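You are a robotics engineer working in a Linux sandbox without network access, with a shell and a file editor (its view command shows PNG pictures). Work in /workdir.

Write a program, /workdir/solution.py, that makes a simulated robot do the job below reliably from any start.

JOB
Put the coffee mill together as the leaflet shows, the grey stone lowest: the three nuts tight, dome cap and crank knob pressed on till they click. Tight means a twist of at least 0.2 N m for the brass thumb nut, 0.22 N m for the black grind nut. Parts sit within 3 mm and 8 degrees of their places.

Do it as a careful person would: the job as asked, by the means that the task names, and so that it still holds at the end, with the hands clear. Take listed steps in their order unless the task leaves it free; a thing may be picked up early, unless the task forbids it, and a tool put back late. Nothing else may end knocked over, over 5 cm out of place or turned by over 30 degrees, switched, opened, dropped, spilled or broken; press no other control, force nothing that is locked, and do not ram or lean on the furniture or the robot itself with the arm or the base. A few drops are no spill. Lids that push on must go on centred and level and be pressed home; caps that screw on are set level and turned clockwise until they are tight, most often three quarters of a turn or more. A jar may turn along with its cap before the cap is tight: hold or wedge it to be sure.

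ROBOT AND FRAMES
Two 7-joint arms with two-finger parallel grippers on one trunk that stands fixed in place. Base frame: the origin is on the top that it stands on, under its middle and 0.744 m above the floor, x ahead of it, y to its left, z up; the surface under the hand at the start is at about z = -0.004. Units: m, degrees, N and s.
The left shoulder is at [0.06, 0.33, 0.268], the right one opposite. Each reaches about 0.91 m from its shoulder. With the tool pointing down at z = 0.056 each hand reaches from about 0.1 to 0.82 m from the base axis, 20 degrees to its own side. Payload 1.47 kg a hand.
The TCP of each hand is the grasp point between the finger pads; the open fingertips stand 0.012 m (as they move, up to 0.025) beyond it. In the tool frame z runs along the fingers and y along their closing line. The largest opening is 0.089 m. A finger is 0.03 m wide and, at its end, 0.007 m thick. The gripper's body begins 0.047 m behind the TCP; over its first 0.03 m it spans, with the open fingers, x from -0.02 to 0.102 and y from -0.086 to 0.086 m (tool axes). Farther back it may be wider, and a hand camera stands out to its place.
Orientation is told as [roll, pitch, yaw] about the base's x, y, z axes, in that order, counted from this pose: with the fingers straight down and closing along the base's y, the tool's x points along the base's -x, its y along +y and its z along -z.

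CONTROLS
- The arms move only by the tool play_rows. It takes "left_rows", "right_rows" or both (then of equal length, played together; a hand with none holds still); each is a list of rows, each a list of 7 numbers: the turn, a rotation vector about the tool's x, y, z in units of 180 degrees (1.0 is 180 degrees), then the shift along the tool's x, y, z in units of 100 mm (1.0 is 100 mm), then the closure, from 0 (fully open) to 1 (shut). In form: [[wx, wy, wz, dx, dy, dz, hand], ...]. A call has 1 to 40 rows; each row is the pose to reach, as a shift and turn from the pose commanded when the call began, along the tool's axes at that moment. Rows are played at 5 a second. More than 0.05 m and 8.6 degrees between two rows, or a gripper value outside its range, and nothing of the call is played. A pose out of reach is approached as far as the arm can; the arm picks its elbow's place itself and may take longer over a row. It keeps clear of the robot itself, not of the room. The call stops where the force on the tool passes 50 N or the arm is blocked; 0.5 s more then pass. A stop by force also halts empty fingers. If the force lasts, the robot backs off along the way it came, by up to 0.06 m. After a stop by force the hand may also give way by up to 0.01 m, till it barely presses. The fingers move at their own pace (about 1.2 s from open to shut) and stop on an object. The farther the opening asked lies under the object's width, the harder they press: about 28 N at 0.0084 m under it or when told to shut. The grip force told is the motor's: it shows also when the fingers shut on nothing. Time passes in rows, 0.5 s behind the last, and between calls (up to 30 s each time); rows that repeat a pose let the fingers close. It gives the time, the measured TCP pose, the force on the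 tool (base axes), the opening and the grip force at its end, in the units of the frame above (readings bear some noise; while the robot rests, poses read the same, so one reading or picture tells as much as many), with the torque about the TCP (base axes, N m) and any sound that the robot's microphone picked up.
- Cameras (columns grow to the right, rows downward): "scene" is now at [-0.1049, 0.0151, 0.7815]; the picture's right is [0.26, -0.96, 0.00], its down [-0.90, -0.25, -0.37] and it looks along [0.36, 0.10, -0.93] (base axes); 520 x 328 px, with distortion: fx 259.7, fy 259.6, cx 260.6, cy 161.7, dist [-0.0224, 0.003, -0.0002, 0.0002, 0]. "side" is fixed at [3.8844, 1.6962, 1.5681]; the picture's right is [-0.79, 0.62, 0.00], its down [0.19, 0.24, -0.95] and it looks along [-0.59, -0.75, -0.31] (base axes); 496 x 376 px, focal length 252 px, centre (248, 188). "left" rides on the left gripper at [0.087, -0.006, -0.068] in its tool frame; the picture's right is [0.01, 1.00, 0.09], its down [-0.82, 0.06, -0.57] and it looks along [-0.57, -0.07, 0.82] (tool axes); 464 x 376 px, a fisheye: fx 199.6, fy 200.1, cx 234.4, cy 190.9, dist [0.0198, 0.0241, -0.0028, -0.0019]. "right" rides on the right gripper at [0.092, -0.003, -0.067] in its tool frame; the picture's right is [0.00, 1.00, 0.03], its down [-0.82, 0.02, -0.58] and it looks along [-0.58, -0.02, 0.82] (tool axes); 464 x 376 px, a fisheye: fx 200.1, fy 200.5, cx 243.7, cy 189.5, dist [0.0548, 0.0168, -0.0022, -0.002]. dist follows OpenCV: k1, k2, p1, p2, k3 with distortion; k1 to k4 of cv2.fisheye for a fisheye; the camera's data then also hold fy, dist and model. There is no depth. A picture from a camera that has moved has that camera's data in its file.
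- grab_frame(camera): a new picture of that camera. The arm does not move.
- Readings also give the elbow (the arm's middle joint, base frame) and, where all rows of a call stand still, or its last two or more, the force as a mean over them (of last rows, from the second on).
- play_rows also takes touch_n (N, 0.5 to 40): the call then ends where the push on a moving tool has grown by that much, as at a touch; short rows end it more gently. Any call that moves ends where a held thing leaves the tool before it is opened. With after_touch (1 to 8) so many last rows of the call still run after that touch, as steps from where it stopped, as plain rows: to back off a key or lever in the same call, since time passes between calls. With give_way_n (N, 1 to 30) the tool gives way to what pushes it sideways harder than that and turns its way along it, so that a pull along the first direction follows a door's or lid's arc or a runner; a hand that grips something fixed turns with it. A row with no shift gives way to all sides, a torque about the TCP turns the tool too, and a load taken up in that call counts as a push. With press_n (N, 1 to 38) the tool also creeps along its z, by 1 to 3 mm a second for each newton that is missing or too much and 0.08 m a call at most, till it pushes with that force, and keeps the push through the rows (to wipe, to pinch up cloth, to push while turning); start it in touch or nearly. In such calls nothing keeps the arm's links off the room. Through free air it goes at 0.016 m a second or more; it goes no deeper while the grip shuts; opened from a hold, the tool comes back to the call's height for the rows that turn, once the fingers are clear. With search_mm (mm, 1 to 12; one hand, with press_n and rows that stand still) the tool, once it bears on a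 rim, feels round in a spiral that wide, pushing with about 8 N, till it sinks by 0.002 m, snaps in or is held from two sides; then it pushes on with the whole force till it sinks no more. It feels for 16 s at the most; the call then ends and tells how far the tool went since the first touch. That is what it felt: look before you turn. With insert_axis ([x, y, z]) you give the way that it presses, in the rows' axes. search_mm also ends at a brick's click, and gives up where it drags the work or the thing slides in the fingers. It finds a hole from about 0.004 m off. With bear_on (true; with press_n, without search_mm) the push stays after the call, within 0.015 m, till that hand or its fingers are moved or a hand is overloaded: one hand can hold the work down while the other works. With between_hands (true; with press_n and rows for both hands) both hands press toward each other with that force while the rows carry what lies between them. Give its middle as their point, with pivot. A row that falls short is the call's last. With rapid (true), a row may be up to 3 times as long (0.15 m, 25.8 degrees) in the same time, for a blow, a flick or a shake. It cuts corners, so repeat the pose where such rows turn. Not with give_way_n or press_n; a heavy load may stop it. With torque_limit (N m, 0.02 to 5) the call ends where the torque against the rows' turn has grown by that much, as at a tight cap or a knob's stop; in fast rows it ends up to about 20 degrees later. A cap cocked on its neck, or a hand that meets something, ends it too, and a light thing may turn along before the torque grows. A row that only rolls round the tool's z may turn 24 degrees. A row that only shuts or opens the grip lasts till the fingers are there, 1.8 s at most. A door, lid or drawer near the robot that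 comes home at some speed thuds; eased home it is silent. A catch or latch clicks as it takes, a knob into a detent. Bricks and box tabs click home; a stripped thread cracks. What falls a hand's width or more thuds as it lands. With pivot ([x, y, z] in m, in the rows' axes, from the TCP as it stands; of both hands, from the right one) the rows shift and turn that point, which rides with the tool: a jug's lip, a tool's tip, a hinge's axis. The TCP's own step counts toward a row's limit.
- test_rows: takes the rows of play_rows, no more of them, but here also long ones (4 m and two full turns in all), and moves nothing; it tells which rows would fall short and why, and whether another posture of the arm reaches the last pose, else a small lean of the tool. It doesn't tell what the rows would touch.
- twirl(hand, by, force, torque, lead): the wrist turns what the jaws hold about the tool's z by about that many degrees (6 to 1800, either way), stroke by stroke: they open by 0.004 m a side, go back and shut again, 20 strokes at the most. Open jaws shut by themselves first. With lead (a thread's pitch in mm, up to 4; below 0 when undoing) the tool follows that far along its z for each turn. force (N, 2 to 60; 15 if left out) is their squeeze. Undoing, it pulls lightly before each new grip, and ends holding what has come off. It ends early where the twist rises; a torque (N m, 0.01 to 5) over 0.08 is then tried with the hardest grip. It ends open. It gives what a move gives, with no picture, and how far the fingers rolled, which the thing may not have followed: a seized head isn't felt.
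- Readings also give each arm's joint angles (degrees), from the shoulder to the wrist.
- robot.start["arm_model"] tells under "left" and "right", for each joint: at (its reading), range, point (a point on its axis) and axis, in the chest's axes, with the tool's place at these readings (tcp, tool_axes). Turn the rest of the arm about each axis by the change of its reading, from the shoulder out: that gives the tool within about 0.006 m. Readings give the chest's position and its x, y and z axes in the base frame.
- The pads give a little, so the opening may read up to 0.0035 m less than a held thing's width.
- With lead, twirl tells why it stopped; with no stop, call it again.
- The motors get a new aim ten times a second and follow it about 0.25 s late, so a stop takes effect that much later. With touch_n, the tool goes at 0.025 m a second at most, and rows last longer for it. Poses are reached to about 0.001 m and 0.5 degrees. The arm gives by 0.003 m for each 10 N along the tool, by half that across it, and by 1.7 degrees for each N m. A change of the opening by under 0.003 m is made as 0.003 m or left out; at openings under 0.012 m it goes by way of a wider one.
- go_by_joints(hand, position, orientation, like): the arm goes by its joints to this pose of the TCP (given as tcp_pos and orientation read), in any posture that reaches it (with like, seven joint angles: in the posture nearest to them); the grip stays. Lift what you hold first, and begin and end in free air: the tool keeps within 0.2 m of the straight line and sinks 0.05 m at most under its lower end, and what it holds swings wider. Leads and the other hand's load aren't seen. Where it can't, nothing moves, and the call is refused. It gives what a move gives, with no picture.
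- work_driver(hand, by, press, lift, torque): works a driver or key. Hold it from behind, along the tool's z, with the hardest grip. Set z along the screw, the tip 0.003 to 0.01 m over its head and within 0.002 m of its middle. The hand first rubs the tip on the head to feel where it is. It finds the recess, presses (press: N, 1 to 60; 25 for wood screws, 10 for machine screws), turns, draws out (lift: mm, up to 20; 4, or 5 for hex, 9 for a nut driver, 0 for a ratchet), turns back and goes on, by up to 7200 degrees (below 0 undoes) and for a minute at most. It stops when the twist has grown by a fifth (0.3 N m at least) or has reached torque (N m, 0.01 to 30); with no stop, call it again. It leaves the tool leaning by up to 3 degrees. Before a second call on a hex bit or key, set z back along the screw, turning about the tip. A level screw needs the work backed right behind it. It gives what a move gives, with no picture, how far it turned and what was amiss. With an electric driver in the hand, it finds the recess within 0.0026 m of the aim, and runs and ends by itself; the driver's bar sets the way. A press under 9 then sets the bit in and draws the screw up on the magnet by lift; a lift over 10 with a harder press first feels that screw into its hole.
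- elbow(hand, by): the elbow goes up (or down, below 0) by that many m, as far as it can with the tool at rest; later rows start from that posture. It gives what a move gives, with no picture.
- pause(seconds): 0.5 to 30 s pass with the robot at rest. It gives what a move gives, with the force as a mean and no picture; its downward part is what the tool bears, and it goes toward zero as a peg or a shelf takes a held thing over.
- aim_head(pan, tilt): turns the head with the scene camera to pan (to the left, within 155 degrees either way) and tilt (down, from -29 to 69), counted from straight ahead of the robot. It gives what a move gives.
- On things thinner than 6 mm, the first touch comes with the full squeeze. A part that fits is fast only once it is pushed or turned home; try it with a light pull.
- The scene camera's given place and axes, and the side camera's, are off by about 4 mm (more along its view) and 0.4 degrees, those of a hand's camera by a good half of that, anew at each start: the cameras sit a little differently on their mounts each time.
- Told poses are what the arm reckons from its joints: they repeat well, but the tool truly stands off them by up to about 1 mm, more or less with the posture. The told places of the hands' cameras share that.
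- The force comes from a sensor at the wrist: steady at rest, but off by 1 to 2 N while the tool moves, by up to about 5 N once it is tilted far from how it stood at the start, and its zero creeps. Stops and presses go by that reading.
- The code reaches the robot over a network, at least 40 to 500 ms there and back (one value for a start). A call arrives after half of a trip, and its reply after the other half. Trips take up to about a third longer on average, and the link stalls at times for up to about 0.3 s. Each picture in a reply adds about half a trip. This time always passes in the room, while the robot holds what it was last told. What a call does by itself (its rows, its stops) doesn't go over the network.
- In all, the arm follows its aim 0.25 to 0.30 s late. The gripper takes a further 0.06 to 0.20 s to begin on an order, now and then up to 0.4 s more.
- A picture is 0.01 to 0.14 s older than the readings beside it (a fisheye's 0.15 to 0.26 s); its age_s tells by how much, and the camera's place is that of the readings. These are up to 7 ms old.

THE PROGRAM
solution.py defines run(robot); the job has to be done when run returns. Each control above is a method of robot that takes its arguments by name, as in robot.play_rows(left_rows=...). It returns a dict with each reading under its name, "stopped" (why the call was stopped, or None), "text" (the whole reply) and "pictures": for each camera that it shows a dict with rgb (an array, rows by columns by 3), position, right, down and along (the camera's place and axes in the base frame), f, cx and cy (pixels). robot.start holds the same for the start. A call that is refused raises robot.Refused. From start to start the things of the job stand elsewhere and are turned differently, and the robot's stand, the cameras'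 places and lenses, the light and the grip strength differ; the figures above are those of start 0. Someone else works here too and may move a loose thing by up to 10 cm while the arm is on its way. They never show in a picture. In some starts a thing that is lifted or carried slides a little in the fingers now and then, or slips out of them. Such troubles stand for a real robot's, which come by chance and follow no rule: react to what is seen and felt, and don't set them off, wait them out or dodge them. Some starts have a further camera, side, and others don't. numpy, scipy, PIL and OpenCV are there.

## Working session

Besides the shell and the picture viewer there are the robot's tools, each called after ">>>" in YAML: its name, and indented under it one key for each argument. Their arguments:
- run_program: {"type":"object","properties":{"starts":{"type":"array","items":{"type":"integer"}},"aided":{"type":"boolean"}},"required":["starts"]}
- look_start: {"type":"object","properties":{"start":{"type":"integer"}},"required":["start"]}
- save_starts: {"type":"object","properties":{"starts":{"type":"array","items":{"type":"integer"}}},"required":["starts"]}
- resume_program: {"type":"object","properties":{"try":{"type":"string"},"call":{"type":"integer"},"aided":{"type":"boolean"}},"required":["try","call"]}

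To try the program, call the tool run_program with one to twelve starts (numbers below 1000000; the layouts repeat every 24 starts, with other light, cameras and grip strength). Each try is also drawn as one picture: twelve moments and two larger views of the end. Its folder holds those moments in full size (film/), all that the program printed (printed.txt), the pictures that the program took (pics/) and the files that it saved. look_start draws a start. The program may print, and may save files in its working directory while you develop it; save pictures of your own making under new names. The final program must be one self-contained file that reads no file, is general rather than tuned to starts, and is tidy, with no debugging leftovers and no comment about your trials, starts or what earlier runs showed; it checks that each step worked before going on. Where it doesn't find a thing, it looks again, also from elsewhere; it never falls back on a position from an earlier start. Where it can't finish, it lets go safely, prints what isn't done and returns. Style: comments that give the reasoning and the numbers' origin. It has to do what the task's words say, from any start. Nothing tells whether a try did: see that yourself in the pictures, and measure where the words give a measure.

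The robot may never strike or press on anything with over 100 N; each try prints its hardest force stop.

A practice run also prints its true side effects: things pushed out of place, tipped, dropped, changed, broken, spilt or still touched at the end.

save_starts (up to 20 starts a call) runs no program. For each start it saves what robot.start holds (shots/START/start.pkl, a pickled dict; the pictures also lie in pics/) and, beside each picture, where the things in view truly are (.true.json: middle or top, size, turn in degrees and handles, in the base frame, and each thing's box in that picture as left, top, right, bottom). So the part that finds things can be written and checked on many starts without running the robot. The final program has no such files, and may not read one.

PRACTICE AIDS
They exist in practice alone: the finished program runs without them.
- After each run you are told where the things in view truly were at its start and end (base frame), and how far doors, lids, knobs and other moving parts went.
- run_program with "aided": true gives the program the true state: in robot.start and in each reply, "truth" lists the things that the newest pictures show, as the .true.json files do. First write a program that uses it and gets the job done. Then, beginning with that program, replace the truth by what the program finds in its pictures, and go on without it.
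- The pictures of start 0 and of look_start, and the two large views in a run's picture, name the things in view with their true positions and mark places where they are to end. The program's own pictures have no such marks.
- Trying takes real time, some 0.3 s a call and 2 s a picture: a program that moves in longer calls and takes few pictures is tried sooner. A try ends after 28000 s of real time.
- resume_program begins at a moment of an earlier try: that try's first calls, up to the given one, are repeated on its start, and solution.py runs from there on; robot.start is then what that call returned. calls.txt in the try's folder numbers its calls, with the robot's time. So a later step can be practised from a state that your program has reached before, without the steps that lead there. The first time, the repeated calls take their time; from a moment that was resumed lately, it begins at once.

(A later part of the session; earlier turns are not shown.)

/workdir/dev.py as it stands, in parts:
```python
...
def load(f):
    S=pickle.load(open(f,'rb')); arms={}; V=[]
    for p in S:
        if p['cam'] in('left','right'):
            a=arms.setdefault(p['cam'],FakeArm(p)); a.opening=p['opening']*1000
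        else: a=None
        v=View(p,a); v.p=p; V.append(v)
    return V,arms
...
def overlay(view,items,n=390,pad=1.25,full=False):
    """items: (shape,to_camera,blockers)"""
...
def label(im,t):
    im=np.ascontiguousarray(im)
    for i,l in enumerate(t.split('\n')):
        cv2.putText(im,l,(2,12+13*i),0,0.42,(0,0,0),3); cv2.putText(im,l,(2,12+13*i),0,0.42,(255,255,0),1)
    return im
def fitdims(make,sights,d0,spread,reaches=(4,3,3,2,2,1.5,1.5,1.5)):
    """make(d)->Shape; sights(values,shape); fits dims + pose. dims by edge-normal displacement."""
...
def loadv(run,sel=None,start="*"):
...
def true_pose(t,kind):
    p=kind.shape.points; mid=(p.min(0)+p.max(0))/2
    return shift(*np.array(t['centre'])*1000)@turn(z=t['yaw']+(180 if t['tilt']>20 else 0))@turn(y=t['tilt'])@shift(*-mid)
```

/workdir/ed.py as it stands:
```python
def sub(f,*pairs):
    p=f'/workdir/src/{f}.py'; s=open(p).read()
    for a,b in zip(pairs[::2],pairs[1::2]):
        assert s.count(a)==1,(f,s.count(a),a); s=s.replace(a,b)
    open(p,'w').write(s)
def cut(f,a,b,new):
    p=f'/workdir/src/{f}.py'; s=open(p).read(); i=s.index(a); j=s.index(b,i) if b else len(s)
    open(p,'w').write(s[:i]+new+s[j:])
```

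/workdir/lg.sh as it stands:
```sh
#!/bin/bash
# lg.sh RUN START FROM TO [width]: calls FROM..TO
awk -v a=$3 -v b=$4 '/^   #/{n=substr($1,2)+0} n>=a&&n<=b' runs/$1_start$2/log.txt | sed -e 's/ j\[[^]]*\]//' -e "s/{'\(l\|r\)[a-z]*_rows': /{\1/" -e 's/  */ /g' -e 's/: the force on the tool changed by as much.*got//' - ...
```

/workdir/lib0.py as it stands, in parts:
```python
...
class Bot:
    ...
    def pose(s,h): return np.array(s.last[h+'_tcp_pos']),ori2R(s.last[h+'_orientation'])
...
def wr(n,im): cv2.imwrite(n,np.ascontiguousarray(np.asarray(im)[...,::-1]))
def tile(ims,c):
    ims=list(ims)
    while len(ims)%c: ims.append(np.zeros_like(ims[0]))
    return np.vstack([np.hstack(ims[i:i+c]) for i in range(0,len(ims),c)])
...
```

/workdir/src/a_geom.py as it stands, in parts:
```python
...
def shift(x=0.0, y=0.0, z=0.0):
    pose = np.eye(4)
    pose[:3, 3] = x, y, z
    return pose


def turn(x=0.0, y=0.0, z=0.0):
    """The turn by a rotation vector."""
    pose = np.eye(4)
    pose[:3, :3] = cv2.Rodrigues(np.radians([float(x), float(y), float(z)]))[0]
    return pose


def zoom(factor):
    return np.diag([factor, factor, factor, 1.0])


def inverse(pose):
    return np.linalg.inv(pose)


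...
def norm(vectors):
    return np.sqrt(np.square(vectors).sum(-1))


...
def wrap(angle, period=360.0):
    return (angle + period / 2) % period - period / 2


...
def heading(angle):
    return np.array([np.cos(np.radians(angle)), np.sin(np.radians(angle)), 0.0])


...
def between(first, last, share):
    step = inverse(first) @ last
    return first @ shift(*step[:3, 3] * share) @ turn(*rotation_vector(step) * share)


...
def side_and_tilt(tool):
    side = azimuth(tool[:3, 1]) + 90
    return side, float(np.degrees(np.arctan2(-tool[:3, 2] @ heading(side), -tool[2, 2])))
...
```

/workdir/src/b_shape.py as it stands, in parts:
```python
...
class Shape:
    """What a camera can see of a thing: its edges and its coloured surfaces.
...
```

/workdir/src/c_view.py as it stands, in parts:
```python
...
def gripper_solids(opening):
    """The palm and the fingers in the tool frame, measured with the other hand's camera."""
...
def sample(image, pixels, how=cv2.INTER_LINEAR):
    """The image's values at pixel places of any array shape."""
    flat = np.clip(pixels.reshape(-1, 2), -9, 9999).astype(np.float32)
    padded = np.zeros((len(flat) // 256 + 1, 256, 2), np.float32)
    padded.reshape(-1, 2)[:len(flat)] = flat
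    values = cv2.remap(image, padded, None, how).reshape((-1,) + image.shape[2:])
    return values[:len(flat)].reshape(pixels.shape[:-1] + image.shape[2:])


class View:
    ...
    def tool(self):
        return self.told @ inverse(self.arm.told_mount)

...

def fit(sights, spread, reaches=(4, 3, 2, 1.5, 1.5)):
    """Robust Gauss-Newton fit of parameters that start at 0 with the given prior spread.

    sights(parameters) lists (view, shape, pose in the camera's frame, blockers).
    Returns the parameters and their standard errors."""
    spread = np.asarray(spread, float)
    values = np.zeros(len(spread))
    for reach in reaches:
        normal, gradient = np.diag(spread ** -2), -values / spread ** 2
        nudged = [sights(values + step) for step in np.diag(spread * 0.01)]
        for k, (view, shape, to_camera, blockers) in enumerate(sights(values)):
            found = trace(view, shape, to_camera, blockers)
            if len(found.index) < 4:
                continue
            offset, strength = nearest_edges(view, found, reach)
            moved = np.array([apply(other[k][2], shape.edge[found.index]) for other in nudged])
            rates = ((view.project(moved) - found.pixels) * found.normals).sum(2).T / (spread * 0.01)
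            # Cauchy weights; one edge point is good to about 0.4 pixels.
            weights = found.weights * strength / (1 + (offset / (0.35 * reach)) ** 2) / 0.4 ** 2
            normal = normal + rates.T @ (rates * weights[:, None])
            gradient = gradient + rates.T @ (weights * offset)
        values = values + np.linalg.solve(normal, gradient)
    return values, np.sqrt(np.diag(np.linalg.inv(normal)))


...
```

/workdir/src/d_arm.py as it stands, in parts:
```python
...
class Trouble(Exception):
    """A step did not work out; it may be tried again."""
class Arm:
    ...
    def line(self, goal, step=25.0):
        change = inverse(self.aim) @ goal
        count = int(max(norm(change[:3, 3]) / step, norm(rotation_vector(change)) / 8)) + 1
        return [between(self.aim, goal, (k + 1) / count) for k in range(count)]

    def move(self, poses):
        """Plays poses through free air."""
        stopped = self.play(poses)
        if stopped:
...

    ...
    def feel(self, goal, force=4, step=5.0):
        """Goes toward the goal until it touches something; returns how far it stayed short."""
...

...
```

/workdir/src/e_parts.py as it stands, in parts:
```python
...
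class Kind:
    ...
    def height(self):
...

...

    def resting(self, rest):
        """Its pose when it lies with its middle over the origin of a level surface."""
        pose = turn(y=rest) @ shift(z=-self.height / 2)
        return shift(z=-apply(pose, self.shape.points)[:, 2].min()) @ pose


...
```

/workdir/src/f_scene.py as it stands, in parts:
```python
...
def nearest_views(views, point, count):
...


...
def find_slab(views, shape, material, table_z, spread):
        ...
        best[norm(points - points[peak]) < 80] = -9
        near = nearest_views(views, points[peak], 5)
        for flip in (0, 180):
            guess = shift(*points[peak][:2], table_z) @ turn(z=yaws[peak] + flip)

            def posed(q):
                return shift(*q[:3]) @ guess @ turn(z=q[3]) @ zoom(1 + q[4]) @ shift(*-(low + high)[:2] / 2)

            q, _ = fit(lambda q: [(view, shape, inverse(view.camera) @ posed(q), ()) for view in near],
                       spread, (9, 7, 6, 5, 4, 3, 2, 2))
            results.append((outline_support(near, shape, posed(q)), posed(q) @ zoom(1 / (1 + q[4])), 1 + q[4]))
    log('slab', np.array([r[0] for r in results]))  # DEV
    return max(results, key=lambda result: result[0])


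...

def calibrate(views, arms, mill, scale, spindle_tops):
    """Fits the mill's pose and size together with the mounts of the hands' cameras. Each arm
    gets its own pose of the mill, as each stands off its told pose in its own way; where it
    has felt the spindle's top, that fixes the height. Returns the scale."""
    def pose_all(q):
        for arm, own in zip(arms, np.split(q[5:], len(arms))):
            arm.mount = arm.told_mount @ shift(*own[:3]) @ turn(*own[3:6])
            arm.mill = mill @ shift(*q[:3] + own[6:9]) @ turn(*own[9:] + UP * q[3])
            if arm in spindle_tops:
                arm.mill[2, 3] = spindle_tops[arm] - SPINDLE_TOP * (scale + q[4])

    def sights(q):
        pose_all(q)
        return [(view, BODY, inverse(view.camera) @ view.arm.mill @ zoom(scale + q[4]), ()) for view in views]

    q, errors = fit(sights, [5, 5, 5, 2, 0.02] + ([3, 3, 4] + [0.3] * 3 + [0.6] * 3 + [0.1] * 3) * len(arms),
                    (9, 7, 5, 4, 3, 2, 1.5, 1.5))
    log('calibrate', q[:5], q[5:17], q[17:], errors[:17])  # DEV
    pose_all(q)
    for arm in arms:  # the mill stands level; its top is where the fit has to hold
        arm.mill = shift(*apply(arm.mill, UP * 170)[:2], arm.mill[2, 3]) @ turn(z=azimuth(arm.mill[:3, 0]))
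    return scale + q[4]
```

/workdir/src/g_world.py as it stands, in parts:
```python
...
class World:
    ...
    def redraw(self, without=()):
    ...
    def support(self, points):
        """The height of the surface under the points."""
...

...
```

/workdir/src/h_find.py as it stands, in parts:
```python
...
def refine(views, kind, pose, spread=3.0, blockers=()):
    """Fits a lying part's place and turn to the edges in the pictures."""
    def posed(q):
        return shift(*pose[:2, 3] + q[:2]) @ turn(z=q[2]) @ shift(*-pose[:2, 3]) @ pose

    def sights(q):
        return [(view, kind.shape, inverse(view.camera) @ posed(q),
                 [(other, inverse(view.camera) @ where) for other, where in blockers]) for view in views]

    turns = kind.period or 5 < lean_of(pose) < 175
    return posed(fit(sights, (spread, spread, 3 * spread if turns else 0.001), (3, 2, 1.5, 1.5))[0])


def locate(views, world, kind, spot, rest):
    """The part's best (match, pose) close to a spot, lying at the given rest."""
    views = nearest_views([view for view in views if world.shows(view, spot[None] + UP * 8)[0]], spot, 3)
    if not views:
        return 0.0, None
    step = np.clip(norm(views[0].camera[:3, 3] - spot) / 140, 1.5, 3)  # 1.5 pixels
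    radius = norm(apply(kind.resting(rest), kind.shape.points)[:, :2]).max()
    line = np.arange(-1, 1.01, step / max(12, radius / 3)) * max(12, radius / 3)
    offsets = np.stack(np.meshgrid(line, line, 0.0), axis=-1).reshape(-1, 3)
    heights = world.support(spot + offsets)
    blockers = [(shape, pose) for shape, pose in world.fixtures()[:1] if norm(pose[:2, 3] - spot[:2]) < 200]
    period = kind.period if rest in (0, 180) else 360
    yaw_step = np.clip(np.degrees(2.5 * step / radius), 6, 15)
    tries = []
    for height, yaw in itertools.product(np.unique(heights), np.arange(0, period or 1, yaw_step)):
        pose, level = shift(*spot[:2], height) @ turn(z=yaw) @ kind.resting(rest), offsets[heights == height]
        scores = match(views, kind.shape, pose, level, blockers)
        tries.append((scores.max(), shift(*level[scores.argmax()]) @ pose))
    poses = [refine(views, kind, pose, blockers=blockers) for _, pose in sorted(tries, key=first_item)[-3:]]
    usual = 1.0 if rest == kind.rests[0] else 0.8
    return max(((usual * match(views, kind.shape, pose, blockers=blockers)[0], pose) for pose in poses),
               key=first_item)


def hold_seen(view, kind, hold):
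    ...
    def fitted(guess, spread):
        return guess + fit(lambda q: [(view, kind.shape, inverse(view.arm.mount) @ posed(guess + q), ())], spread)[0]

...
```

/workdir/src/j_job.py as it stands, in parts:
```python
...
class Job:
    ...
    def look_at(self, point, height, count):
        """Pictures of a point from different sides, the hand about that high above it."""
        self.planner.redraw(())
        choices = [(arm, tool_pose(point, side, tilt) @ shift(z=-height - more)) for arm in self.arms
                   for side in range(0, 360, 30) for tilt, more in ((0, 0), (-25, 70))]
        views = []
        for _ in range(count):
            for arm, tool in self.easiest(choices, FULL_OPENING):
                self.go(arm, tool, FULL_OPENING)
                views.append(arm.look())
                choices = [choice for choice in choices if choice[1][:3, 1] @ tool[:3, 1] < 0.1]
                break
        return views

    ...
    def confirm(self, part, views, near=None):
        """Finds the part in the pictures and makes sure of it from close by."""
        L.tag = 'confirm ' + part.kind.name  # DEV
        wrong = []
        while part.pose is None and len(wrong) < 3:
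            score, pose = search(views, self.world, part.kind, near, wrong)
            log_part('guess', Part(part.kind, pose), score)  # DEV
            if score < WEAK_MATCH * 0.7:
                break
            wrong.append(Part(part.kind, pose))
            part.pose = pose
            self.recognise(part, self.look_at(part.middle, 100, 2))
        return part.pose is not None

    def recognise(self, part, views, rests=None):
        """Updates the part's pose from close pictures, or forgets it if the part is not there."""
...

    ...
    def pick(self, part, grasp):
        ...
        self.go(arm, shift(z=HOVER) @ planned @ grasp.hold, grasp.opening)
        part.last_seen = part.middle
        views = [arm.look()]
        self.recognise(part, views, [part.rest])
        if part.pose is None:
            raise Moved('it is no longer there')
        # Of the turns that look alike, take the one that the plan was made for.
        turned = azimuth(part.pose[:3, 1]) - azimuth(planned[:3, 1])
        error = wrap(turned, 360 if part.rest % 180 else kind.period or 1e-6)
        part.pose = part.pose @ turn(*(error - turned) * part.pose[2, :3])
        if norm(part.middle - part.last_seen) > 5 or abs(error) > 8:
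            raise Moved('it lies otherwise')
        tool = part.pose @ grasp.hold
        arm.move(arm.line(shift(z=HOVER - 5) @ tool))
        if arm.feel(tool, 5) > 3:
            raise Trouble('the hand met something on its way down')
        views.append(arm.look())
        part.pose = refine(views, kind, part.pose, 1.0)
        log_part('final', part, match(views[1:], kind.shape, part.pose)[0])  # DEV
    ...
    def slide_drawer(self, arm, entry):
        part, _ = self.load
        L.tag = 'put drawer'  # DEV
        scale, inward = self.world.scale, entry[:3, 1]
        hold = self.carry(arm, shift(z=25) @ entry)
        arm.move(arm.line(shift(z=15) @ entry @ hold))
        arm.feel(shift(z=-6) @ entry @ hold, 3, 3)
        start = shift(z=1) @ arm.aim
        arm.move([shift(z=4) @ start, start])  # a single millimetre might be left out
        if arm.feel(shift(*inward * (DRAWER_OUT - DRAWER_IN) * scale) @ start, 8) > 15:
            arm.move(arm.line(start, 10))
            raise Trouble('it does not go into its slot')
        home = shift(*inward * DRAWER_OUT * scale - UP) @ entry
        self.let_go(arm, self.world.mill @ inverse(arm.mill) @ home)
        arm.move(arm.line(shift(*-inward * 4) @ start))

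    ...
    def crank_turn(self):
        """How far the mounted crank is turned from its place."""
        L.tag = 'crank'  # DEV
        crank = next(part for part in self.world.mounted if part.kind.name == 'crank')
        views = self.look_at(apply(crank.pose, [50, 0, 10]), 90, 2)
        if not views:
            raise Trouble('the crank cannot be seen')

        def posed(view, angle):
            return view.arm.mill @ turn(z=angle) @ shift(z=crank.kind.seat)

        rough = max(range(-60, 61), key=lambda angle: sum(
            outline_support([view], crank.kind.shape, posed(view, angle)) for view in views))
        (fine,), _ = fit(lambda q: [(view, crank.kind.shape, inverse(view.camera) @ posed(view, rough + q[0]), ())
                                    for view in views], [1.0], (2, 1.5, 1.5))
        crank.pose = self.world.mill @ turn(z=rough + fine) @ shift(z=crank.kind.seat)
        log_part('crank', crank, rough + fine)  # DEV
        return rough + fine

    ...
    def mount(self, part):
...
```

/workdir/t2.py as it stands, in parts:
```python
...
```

```bash
cd /workdir && ./lg.sh 026 109 230 244; ./lg.sh 026 109 258 268;  ./lg.sh 026 109 556 562; grep -n "view" runs/026_start104/log.txt | sed -n 45,62p
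```

```text
 #230 t347.4 {l2} p[222.9 91. 63.3] o[-0.1 0.1 -2.4] w55.7 g27.6 F[-0.5 -0.5 -0.9] T[0.09 -0.07 0.01] 
 #231 t348.4 GBJ p[223. 91.2 63.6] o[0. 0.1 -2.4] w55.7 g27.5 F[-0.5 -0.4 -0.9] T[0.08 -0.06 0.01] 
 #233 view 52 left put drawer
inhand drawer 0.38 [0.42 0.33 2.78 0.12] 0.46 [-0. 1.3 1.62 0.09] 0.54
arrived drawer w-0.6 err[-0.72 -0.44 -0.08] yaw -0 lean 3/3 | was err[-1.19 -0.42 -1.29] yaw -0 lean 0/3
 #234 t350.8 {l1} p[222.5 90.6 53.4] o[0.1 -3. -2.9] w55.7 g27.3 F[-0.4 -0.4 -0.9] T[0.08 -0.06 0.02] 
 #235 t353.1 {l8, touch_n: 3} p[222.9 91.3 37.9] o[0.1 -2.9 -2.9] w55.7 g27.6 F[-0.2 -0.6 -0.2] T[0.08 -0.09 0.03] stopped in row 8
 #236 t354.2 {l2} p[222.8 91.1 38.6] o[0.1 -2.9 -2.9] w55.7 g27.3 F[-0.4 -0.5 -1.] T[0.08 -0.06 0.01] 
 #237 t357.9 {l11, touch_n: 8} p[276. 88.3 38.7] o[0.1 -2.9 -2.9] w55.7 g27.0 F[-0.6 -0.4 -1.] T[0.07 -0.09 0.02] 
 #238 t359.2 {l1} p[276. 88.3 38.7] o[0.1 -2.9 -2.9] w66.9 g0.0 F[-0.6 -0.3 -0.4] T[0.05 -0.1 0.01] 
 #239 t360.5 {l3} p[218.2 90.9 39.] o[0.1 -3. -2.9] w66.9 g0.1 F[-0.3 -0.4 -0.5] T[0.07 -0.04 0.01] 
 #240 t361.4 {l1} p[211.8 90.9 39.9] o[-0.1 -0.1 -2.7] w66.9 g0.1 F[-0.3 -0.5 -0.6] T[0.09 -0.05 0.01] 
 #241 t363.3 {l1} p[210.8 90.9 39.5] o[-0.1 -0.1 -2.7] w0.0 g22.2 F[-0.3 -0.5 -0.5] T[0.08 -0.05 0.01] 
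 #242 t367.3 {l17, touch_n: 10} p[263.7 88.4 39.9] o[0. 0.1 -3.1] w0.0 g22.0 F[-1.5 -0.6 -0.3] T[0.05 -0.07 0.01] stopped in row 16
drawer short -0.1281665824742877
 #243 t368.4 {l2} p[238.5 90.1 39.8] o[0. 0. -2.6] w0.0 g22.4 F[-0.3 -0.4 -0.3] T[0.08 -0.04 0.01] 
 #244 t369.7 {l3} p[239.1 89.8 80.1] o[0. 0.1 -2.6] w0.0 g23.0 F[-0.5 -0.2 -0.3] T[0.04 -0.08 0.01] 
STATE call 244 mounted 1 t369.7 r307 cpu46
PLAN grey stone left mount 2.7 [-12.74 310. 24.55 102.75 33.] [-41.37 387. 84.47 -36.22 33.]
 #258 t392.0 {l3} p[362.2 260.5 54.3] o[-0.1 -33.1 -90.] w47.4 g27.2 F[-0.4 -0.2 -1.4] T[-0.01 -0.04 0.04] 
 #259 t393.2 {l2} p[362. 260.5 85.1] o[-0.1 -33.1 -90.] w47.4 g27.6 F[-0.4 -0.1 -1.4] T[-0.02 -0.04 0.04] 
 #260 t398.1 {l21} p[350.5 73. 236.9] o[-0.2 -33. 102.4] w47.4 g27.4 F[-0.5 -0.3 -0.9] T[0.04 -0.08 -0.04] 
 #261 t399.0 {l1} p[350.4 73.2 230.8] o[0. -33.1 102.2] w47.4 g27.1 F[-0.4 -0.4 -0.7] T[0.03 -0.07 -0.03] 
 #262 t399.9 GBJ p[350.2 73.5 230.6] o[0. -33.1 102.2] w47.4 g27.2 F[-0.6 -0.4 -0.9] T[0.06 -0.09 -0.05] 
 #264 view 55 left put grey stone
inhand grey stone 0.17 [-0.37 -0.13 0.1 0.04] 0.18 [-0.45 -0.05 0.08 0.05] 0.18
arrived grey stone w-0.7 err[-1.47 -0.14 1.46] yaw -2 lean 0/0 | was err[-1.12 -0.14 1.59] yaw -2 lean 0/0
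 #265 t402.3 {l1} p[350. 73.4 222.1] o[0.1 -33.1 102.2] w47.4 g26.9 F[-0.5 -0.2 -0.8] T[0.01 -0.07 -0.03] 
 #266 t408.4 {l29, touch_n: 4} p[350.4 73.5 100.3] o[0. -33.1 102.2] w47.4 g27.1 F[-1. -0.1 0.3] T[0.03 -0.11 -0.05] stopped in row 27
 #267 t413.9 {l3, press_n: 6, search_mm: 3, insert_axis: [0.55, 0.0, 0.84]} p[350.1 75.3 84.4] o[0.1 -33. 101.6] w47.4 g27.1 F[-1.1 -0.3 0.7] T[0. -0.12 -0.05] the left tool went since the first touch: [-0.0004, 0.002, -0.0158] | 
gap grey stone 3 [-0.3 1.99 0.1]
seated grey stone w-0.7
 #268 t415.2 {l1} p[350.1 75.3 84.4] o[0.1 -33. 101.6] w57.9 g0.1 F[-0.7 -0.1 -0.2] T[0.02 -0.1 -0.05] 
 #556 t912.7 {l17} p[377.3 442.5 117.2] o[0. -0.4 -143.1] w41.6 g0.0 F[-0.5 -0.6 -0.7] T[0.09 -0.08 0.01] 
 #557 t913.6 GBJ p[378.6 443.2 116.8] o[0. -0.1 -143.] w41.6 g0.1 F[-0.3 -0.7 -0.3] T[0.1 -0.05 0.01] 
 #559 view 75 left pick worm
close worm 0.63 [378. 443. 20.] err[-1.09 -0.13 -0.44] yaw -0 lean 0/0
 #560 t916.0 {l1} p[378.4 442.4 111.9] o[0. -0.1 -142.3] w41.6 g0.1 F[-0.3 -0.6 -0.5] T[0.09 -0.03 0.01] 
 #561 t918.9 {l11, touch_n: 5} p[377.9 443.3 60.8] o[0. -0.1 -142.3] w41.6 g0.0 F[-0.5 -0.5 -0.4] T[0.08 -0.07 0.01] 
144:   #188 view 44 left confirm hopper
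148:   #194 view 45 left confirm hopper
153:   #199 view 46 left confirm casing
156:   #204 view 47 left confirm casing
166:   #209 view 48 left confirm sleeve
169:   #214 view 49 left confirm sleeve
177:   #222 view 50 right pick drawer
181:   #226 view 51 right pick drawer
190:   #234 view 52 right put drawer
204:   #247 view 53 right set drawer
214:   #257 view 54 right pick drawer
218:   #261 view 55 right pick drawer
227:   #269 view 56 right put drawer
241:   #282 view 57 right set drawer
251:   #292 view 58 right pick drawer
255:   #296 view 59 right pick drawer
264:   #304 view 60 right put drawer
278:   #317 view 61 right set drawer
```

```bash
cd /workdir && cat >> dev.py <<'E'
def state(run,st,n=0,sel=None):
    import gzip,g_world
    w,X,_=pickle.load(gzip.open(f'/workdir/runs/{run:03d}_start{st}/state{n}.pkl')); V,arms=loadv(run,sel,st)
    for k,x in zip(('left','right'),X):
        if k in arms: arms[k].mount,arms[k].mill=x
    return V,arms,w
E
cat > t5.py <<'E'
from t2 import *
V,arms,w=state(26,109); ims=[]
C=[v for v in V if v.d['tag']=='calibrate']
top=Shape([(rod(2.5,165,192),None)],spacing=2)
for v in C: ims.append(label(overlay(v,[(top,inverse(v.camera)@v.arm.mill@zoom(w.scale),())],250,1.5),f"{v.arm.name} {np.round(side_and_tilt(v.tool))}"))
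v=C[2]; ims.append(overlay(v,[(BODY,inverse(v.camera)@v.arm.mill@zoom(w.scale),())],250,1.05))
wr('v/a.png',tile(ims,6))
E
python t5.py
```

```text
(no output)
```

View /workdir/v/a.png

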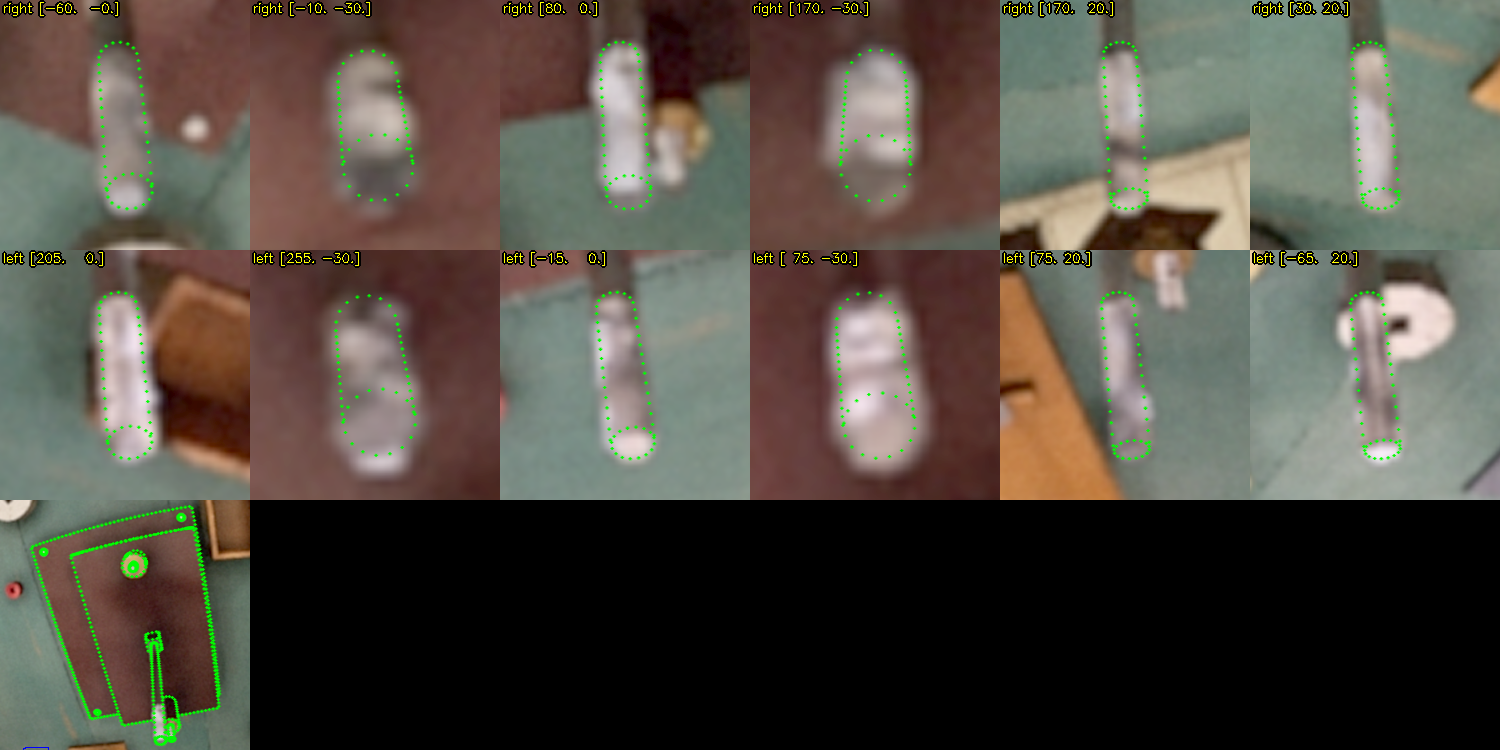

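```bash
cd /workdir && cat > t5.py <<'E'
from t2 import *
ims=[]
for st in (109,104):
    V,arms,w=state(26,st,0,range(44))
    for i in (14,30):
        v=V[i]; S=gripper_solids(v.opening)
        for k in (2,1):
            f=Shape([(S[k],None)],spacing=3); v.valid=np.ones_like(v.rgb[...,0])
            ims.append(gam(overlay(v,[(f,inverse(v.arm.mount),())],370,1.1),.8))
wr('v/a.png',tile(ims,4))
E
python t5.py
```

```text
(no output)
```

View /workdir/v/a.png

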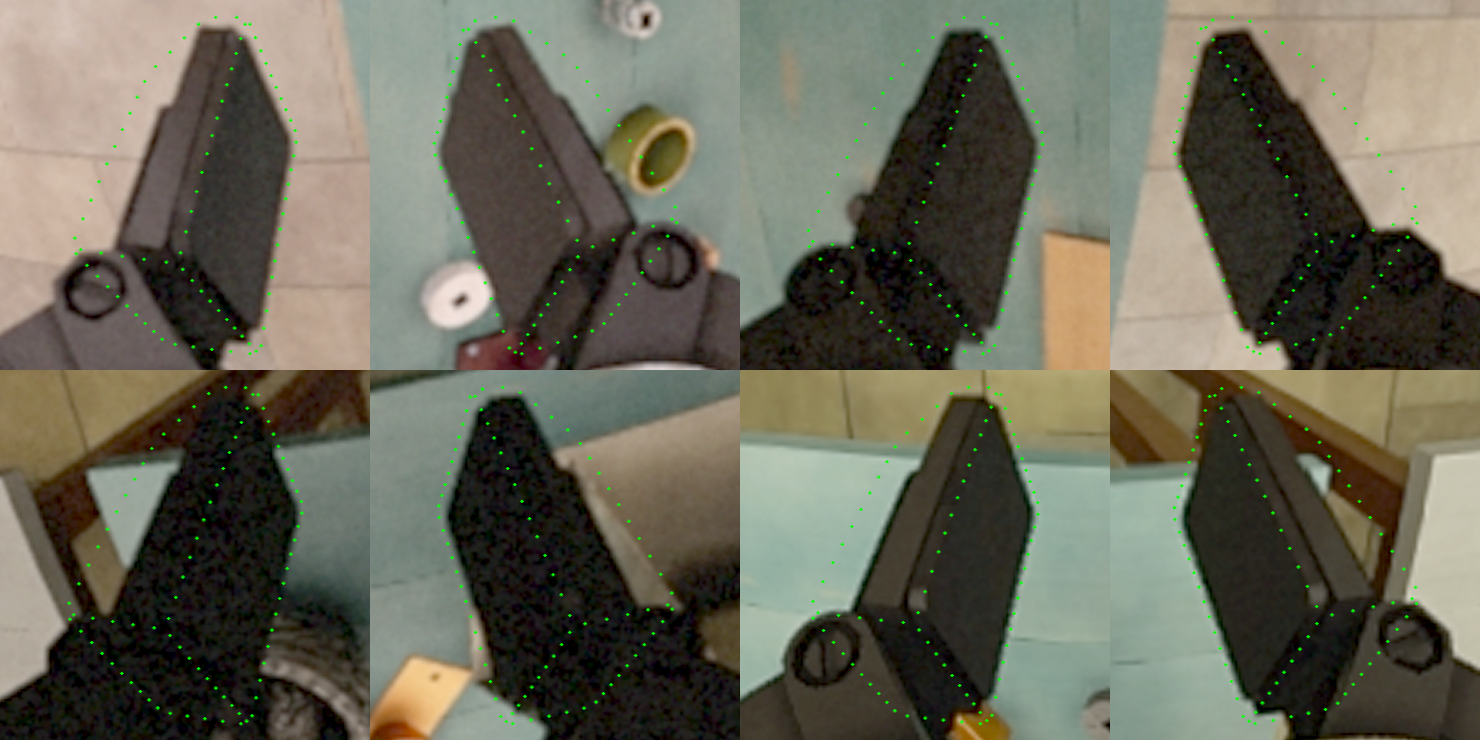

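```bash
cd /workdir && cat > t5.py <<'E'
from t2 import *
def make(tip,far,inner,thick):
    return Shape([(box(-far,14.5,inner,inner+thick,tip-16,tip)*[1,s,1],None) for s in(1,-1)],spacing=2)
def sil(sh):
    keep=((np.abs(sh.tangent[:,2])>.9)&((sh.edge[:,0]<0)|(np.abs(sh.edge[:,1])>47)))|(sh.edge[:,2]>sh.edge[:,2].max()-.01)
    for n in('edge','tangent','face_a','face_b','sharp','length'): setattr(sh,n,getattr(sh,n)[keep])
    return sh
for st in (109,104):
    V,arms,w=state(26,st,0,range(44))
    for a in arms.values():
        U=[v for v in V[:44] if v.arm is a]
        for v in U: v.valid=np.ones_like(v.rgb[...,0])
        print(st,a.name,a.mount[:3,3],U[3].opening)
        fitdims(lambda **d:sil(make(**d)),lambda q,sh:[(v,sh,inverse(a.mount)@shift(y=q[0]),()) for v in U],dict(tip=10.8,far=14.5,inner=44.4,thick=5),[1])
E
python t5.py | sed 's/res .*//'
```

```text
109 left [ 93.49  -1.97 -67.66] 89.0
 pose [-0.12] 
   tip=10.29(0.05), far=14.56(0.08), inner=44.74(0.03), thick=3.01(0.04)
109 right [ 84.52   0.93 -66.62] 89.0
 pose [-0.34] 
   tip=9.64(0.04), far=14.39(0.07), inner=44.40(0.03), thick=4.80(0.06)
104 left [ 88.63   2.44 -65.22] 88.7
 pose [0.36] 
   tip=10.47(0.05), far=14.61(0.08), inner=44.77(0.03), thick=2.99(0.04)
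104 right [ 87.46  -3.08 -68.84] 88.7
 pose [0.2] 
   tip=10.63(0.06), far=14.86(0.09), inner=44.89(0.03), thick=3.01(0.04)
```

```bash
cd /workdir && cat > t5.py <<'E'
from t2 import *
def make(tip,half,inner,outer):
    return Shape([(box(-half,half,inner,outer,tip-15,tip)*[1,s,1],None) for s in(1,-1)],spacing=2.6)
ims=[]
for st in (109,104):
    V,arms,w=state(26,st,0,range(44))
    for a in arms.values():
        U=[v for v in V[:44] if v.arm is a]
        for v in U: v.valid=np.ones_like(v.rgb[...,0])
        print(st,a.name,np.mean([v.opening for v in U]))
        q,d=fitdims(make,lambda q,sh:[(v,sh,inverse(a.mount)@shift(x=q[1],y=q[0]),()) for v in U],dict(tip=10.5,half=14.5,inner=44.6,outer=49.5),[1,1],(2,2,1.5,1.5,1.5,1.5,1.5))
        v=U[14]; ims.append(overlay(v,[(make(**d),inverse(a.mount)@shift(x=q[1],y=q[0]),())],740,1.05)[250:490])
wr('v/a.png',tile(ims,2))
E
python t5.py | sed 's/res .*//'
```

```text
109 left 89.0
 pose [-0.08 -2.14] 
   tip=12.06(0.23), half=14.85(0.05), inner=45.75(0.13), outer=50.97(0.17)
109 right 89.0
 pose [-0.4  -3.45] 
   tip=12.82(0.21), half=14.99(0.05), inner=46.23(0.13), outer=51.57(0.17)
104 left 88.70000000000002
 pose [ 0.31 -2.38] 
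   tip=12.50(0.20), half=14.96(0.05), inner=45.98(0.12), outer=51.11(0.16)
104 right 88.70000000000002
 pose [0.15 1.08] 
   tip=9.43(0.33), half=14.45(0.07), inner=44.23(0.19), outer=47.27(0.21)
```

View /workdir/v/a.png

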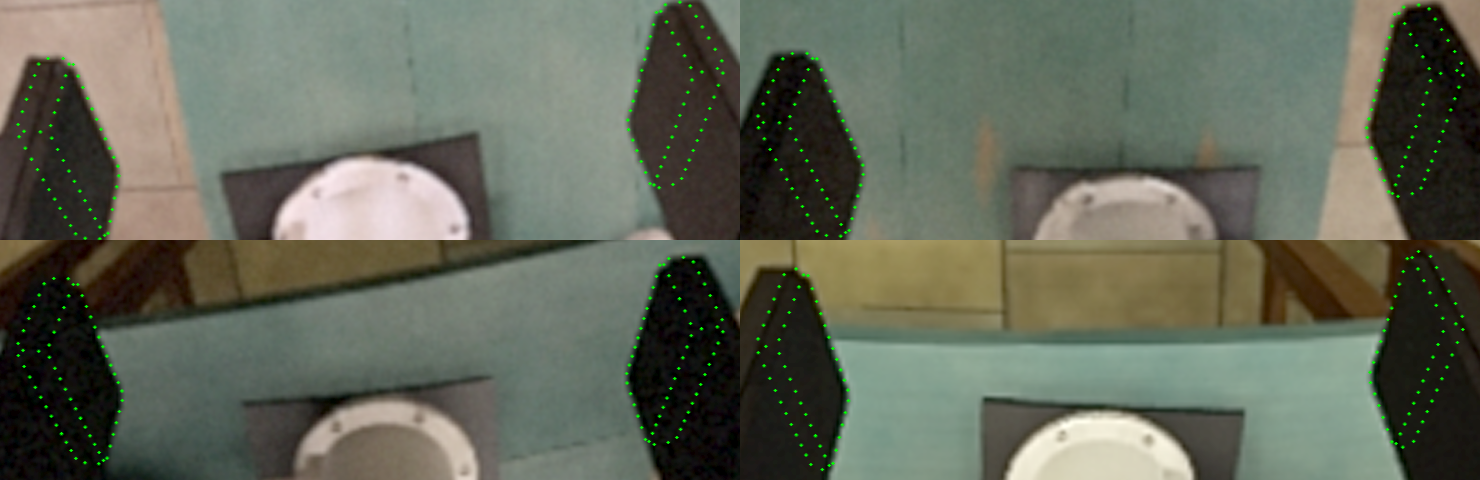

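```bash
cd /workdir && python - <<'E'
from ed import *
sub('f_scene',"""        return [(view, BODY, inverse(view.camera) @ view.arm.mill @ zoom(scale + q[4]), ()) for view in views]

""","""        return ([(view, BODY, inverse(view.camera) @ view.arm.mill @ zoom(scale + q[4]), ()) for view in views]
                + [(view, FINGERTIPS, inverse(view.arm.mount), ()) for view in unmasked])

    unmasked = [copy.copy(view) for view in views]
    for view in unmasked:
        view.valid = np.ones_like(view.valid)
""","""has felt the spindle's top, that fixes the height. Returns the scale.\"\"\"""","""has felt the spindle's top, that fixes the height. The open fingertips tie each camera
    to the place where parts are held. Returns the scale.\"\"\"""",
"def calibrate(views","""FINGERTIPS = Shape([(box(-14.75, 14.75, 44.8, 49.9, -4, 11.1) * [1, sign, 1], None) for sign in (1, -1)], spacing=2)


def calibrate(views""")
E
cat > t5.py <<'E'
from t2 import *
def bias(V,w):
    o={}
    for i,v in enumerate(V):
        if v.d['tag'].startswith('pick') and v.d['truth']:
            kind=[p.kind for p in w.loose if p.kind.name==v.d['tag'][5:]][0]
            T=[t for t in v.d['truth'] if NAMES.get(t['name'])==kind.name and t['tilt']<5]
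            if not T: continue
            t=min(T,key=lambda t:norm(np.array(t['centre'])*1000-v.tool[:3,3])); P=true_pose(t,kind); P[2,3]=w.support(P[:3,3]) if kind.name!='sleeve' else w.table_z+8*w.scale
            e=(refine([v],kind,P)-P)[:3,3]; s=side_and_tilt(v.tool)[0]
            o.setdefault((v.arm.name,V[i-1].d['call']==v.d['call']-4),[]).append([e@heading(s),e@heading(s-90)])
    print({k:(len(x),np.mean(x,0).round(2).tolist(),np.std(x,0).round(2).tolist()) for k,x in o.items()})
if __name__=='__main__':
  for st in (109,104):
    V,arms,w=state(26,st); w.redraw(); bias(V,w); A_=[arms['left'],arms['right']]
    tops={a:a.mill[2,3]+192*w.scale for a in A_}
    C=[v for a in A_ for v in nearest_views([v for v in V[:32:2] if v.arm is a],w.mill[:3,3],3)]+[v for v in V if v.d['tag']=='calibrate']
    old=[a.mill for a in A_]; s=calibrate(C,A_,w.mill,w.scale,tops); print(s,w.scale,[(a.mill-o)[:3,3] for a,o in zip(A_,old)]); w.mill=between(*(a.mill for a in A_),.5); w.redraw(); bias(V,w)
E
python t5.py
```

```text
{('left', False): (8, [-1.06, 0.12], [0.44, 0.3]), ('left', True): (7, [-1.73, 0.08], [1.33, 0.31]), ('right', False): (2, [-0.76, -0.16], [0.05, 0.22]), ('right', True): (2, [-1.61, -0.27], [0.15, 0.19])}
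calibrate [ 0.23  0.37  0.   -0.01 -0.  ] [ 1.8  -0.65 -0.52 -0.05  0.14 -0.26  0.22 -0.2   0.    0.1  -0.04  0.01] [ 2.3   0.18  1.36  0.05  0.37  0.11 -0.21  0.2   0.    0.19 -0.02 -0.01] [0.42 0.42 5.   0.07 0.   0.03 0.04 0.02 0.01 0.01 0.01 0.42 0.42 0.6  0.01 0.02 0.07]
0.9978014750835875 0.998699464449308 [array([-0.03, -0.09,  0.17]), array([-0.09, -0.22,  0.17])]
{('left', False): (8, [-0.56, 0.18], [0.42, 0.31]), ('left', True): (7, [-0.87, 0.18], [0.89, 0.37]), ('right', False): (2, [-0.57, -0.69], [0.05, 0.21]), ('right', True): (2, [-1.31, -0.99], [0.16, 0.19])}
{('right', False): (6, [-0.04, 0.29], [0.16, 0.3]), ('right', True): (6, [-0.32, 0.29], [0.16, 0.35])}
calibrate [-0.02  0.23  0.    0.   -0.  ] [-1.84 -1.63  2.34 -0.21 -0.04  0.12 -0.44 -0.23  0.    0.03  0.04  0.  ] [-1.2  -1.7   2.5  -0.19  0.42 -0.01  0.44  0.23  0.    0.15 -0.04 -0.  ] [0.42 0.42 5.   0.07 0.   0.03 0.04 0.02 0.01 0.01 0.01 0.42 0.42 0.6  0.01 0.01 0.07]
1.036950379415498 1.0383684337881574 [array([ 0.01, -0.04,  0.27]), array([-0.03, -0.05,  0.27])]
{('right', False): (6, [-0.0, 0.13], [0.16, 0.26]), ('right', True): (6, [-0.14, 0.1], [0.15, 0.27])}
```

```bash
cd /workdir && ./lg.sh 026 109 563 572; python - <<'E'
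from ed import *
sub('c_view',"""def fit(sights, spread, reaches=(4, 3, 2, 1.5, 1.5)):
    \"\"\"Robust Gauss-Newton fit of parameters that start at 0 with the given prior spread.
""","""def fit(sights, spread, reaches=(4, 3, 2, 1.5, 1.5), start=0.0):
    \"\"\"Robust Gauss-Newton fit of parameters that are expected about 0 with the given spread.
""","    values = np.zeros(len(spread))\n","    values = np.zeros(len(spread)) + start\n",
"""blockers).
    Returns the parameters and their standard errors.\"\"\"""","""blockers).\"\"\"""","    return values, np.sqrt(np.diag(np.linalg.inv(normal)))","    return values")
cut('f_scene',"    def sights(q):\n        pose_all","    pose_all(q)\n    for arm in arms:  # the mill",'''    def of_mill(q):
        pose_all(q)
        return [(view, BODY, inverse(view.camera) @ view.arm.mill @ zoom(scale + q[4]), ()) for view in views]

    def with_fingers(q):
        return of_mill(q) + [(view, FINGERTIPS, inverse(view.arm.mount), ()) for view in unmasked]

    unmasked = [copy.copy(view) for view in views]
    for view in unmasked:
        view.valid = np.ones_like(view.valid)
    spread = [5, 5, 5, 2, 0.02] + ([3, 3, 4] + [0.3] * 3 + [0.6] * 3 + [0.1] * 3) * len(arms)
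    q = fit(with_fingers, spread, (2, 1.5, 1.5, 1.5), fit(of_mill, spread, (9, 7, 5, 4, 3, 2, 1.5)))
    log('calibrate', q[:5], q[5:17], q[17:])  # DEV
''')
sub('f_scene',"q, _ = fit(lambda","q = fit(lambda","                       spread, (9, 7, 6","                    spread, (9, 7, 6")
sub('h_find',"(3, 2, 1.5, 1.5))[0])","(3, 2, 1.5, 1.5)))","())], spread)[0]","())], spread)","    period = kind.period if rest in (0, 180) else 360\n","","np.arange(0, period or 1, yaw_step)","np.arange(0, kind.period_at(rest) or 1, yaw_step)")
sub('e_parts',"""    def resting(self, rest):""","""    def period_at(self, rest):
        \"\"\"On its side, a part with like ends looks the same after half a turn.\"\"\"
        return self.period if rest % 180 == 0 else 360 if 180 in self.rests else 180

    def resting(self, rest):""")
sub('j_job',"(fine,), _ = fit(","fine, = fit(","""        error = wrap(turned, 360 if part.rest % 180 else kind.period or 1e-6)
        part.pose = part.pose @ turn(*(error - turned) * part.pose[2, :3])
        if norm(part.middle - part.last_seen) > 5 or abs(error) > 8:""","""        error = wrap(turned, kind.period_at(part.rest) or 1e-6)
        part.pose = shift(*part.middle) @ turn(z=error - turned) @ shift(*-part.middle) @ part.pose
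        if norm(part.middle - part.last_seen) > 5 or abs(error) > 10:""",
"for tilt, more in ((0, 0), (-25, 70))]","for tilt, more in ((0, 0), (20, 0), (-25, 70), (-45, 100))]",
"""            self.recognise(part, self.look_at(part.middle, 100, 2))""","""            self.recognise(part, self.look_at(part.middle, 100, 2) or views)""",
"""        if arm.feel(shift(*inward * (DRAWER_OUT - DRAWER_IN) * scale) @ start, 8) > 15:
            arm.move(arm.line(start, 10))
            raise Trouble('it does not go into its slot')
""","""        # The slot leaves 1.1 mm on either side. Where a corner catches, try beside it.
        for aside in (0, 1.5, -1.5, 3, -3):
            lane = shift(*entry[:3, 0] * aside) @ start
            arm.move(arm.line(lane, 10))
            if arm.feel(shift(*inward * (DRAWER_OUT - DRAWER_IN) * scale) @ lane, 6, 3) < 15:
                break
        else:
            arm.move(arm.line(start, 10))
            raise Trouble('it does not go into its slot')
""","arm.move(arm.line(shift(*-inward * 4) @ start))","arm.move(arm.line(shift(*-inward * 4) @ lane))")
E
python t5.py
```

```text
 #563 view 76 left pick worm
final worm 0.49 [378. 443. 20.] err[-1.12 -0.23 -0.44] yaw -0 lean 0/0
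 #564 t921.9 {l1} p[378. 443.3 61.1] o[0. -0.1 -142.3] w20.8 g27.7 F[-0.4 -0.5 -0.5] T[0.1 -0.04 0.01] 
gripped worm w-0.4
 #565 t923.7 {l4} p[378. 443. 91.7] o[0. -0.1 -142.3] w0.0 g14.0 F[-0.3 -0.7 -0.7] T[0.1 -0.03 0.01] stopped in row 4: the held thing left the tool
TROUBLE pick worm Trouble(stopped in row 4: the held thing left the tool)
 #566 t925.2 {l1} p[378. 443. 91.7] o[0.1 -0.1 -142.3] w30.7 g0.0 F[-0.5 -0.4 -0.4] T[0.07 -0.06 0.] 
 #567 t926.7 {l4} p[378.3 442.5 147.1] o[0.1 0. -142.3] w30.7 g0.1 F[-0.2 -0.7 -0.6] T[0.11 -0.03 0.] 
 #569 t928.0 {l2} p[377.5 442.7 195.8] o[0.1 0. -142.3] w88.3 g0.1 F[-0.5 -0.5 -0.5] T[0.07 -0.07 0.01] 
 #570 t929.1 {l2} p[377.4 442.4 225.8] o[0.1 0.1 -150.] w89.0 g0.0 F[-0.3 -0.4 -0.5] T[0.06 -0.05 0.01] 
 #571 t930.0 GBJ p[377.6 442.5 225.8] o[0.1 0. -149.9] w89.0 g0.0 F[-0.4 -0.5 -0.6] T[0.08 -0.05 0.01] 
{('left', False): (8, [-1.06, 0.12], [0.44, 0.3]), ('left', True): (7, [-1.73, 0.08], [1.33, 0.31]), ('right', False): (2, [-0.76, -0.16], [0.05, 0.22]), ('right', True): (2, [-1.61, -0.27], [0.15, 0.19])}
calibrate [ 0.23  0.36  0.   -0.   -0.  ] [ 1.81 -0.64 -0.57 -0.05  0.14 -0.25  0.22 -0.2   0.    0.09 -0.02  0.  ] [ 3.69 -0.36  1.65 -0.02  0.12  0.01 -0.22  0.19  0.    0.15 -0.05 -0.01]
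0.9977449726509003 0.998699464449308 [array([-0.01, -0.14,  0.18]), array([ 0.01, -0.1 ,  0.18])]
{('left', False): (8, [-0.57, 0.18], [0.42, 0.31]), ('left', True): (7, [-0.9, 0.19], [0.9, 0.37]), ('right', False): (2, [-0.2, 0.03], [0.05, 0.23]), ('right', True): (2, [-0.72, -0.03], [0.16, 0.2])}
{('right', False): (6, [-0.04, 0.29], [0.16, 0.3]), ('right', True): (6, [-0.32, 0.29], [0.16, 0.35])}
calibrate [-0.02  0.23  0.   -0.   -0.  ] [-1.83 -1.74  2.28 -0.23 -0.04  0.12 -0.44 -0.23  0.    0.02  0.05  0.  ] [-1.18 -1.68  2.48 -0.19  0.41 -0.01  0.44  0.22  0.    0.14 -0.03 -0.  ]
1.0370839284449387 1.0383684337881574 [array([0.02, 0.  , 0.25]), array([-0.02, -0.04,  0.25])]
{('right', False): (6, [-0.01, 0.14], [0.15, 0.27]), ('right', True): (6, [-0.15, 0.12], [0.15, 0.29])}
```

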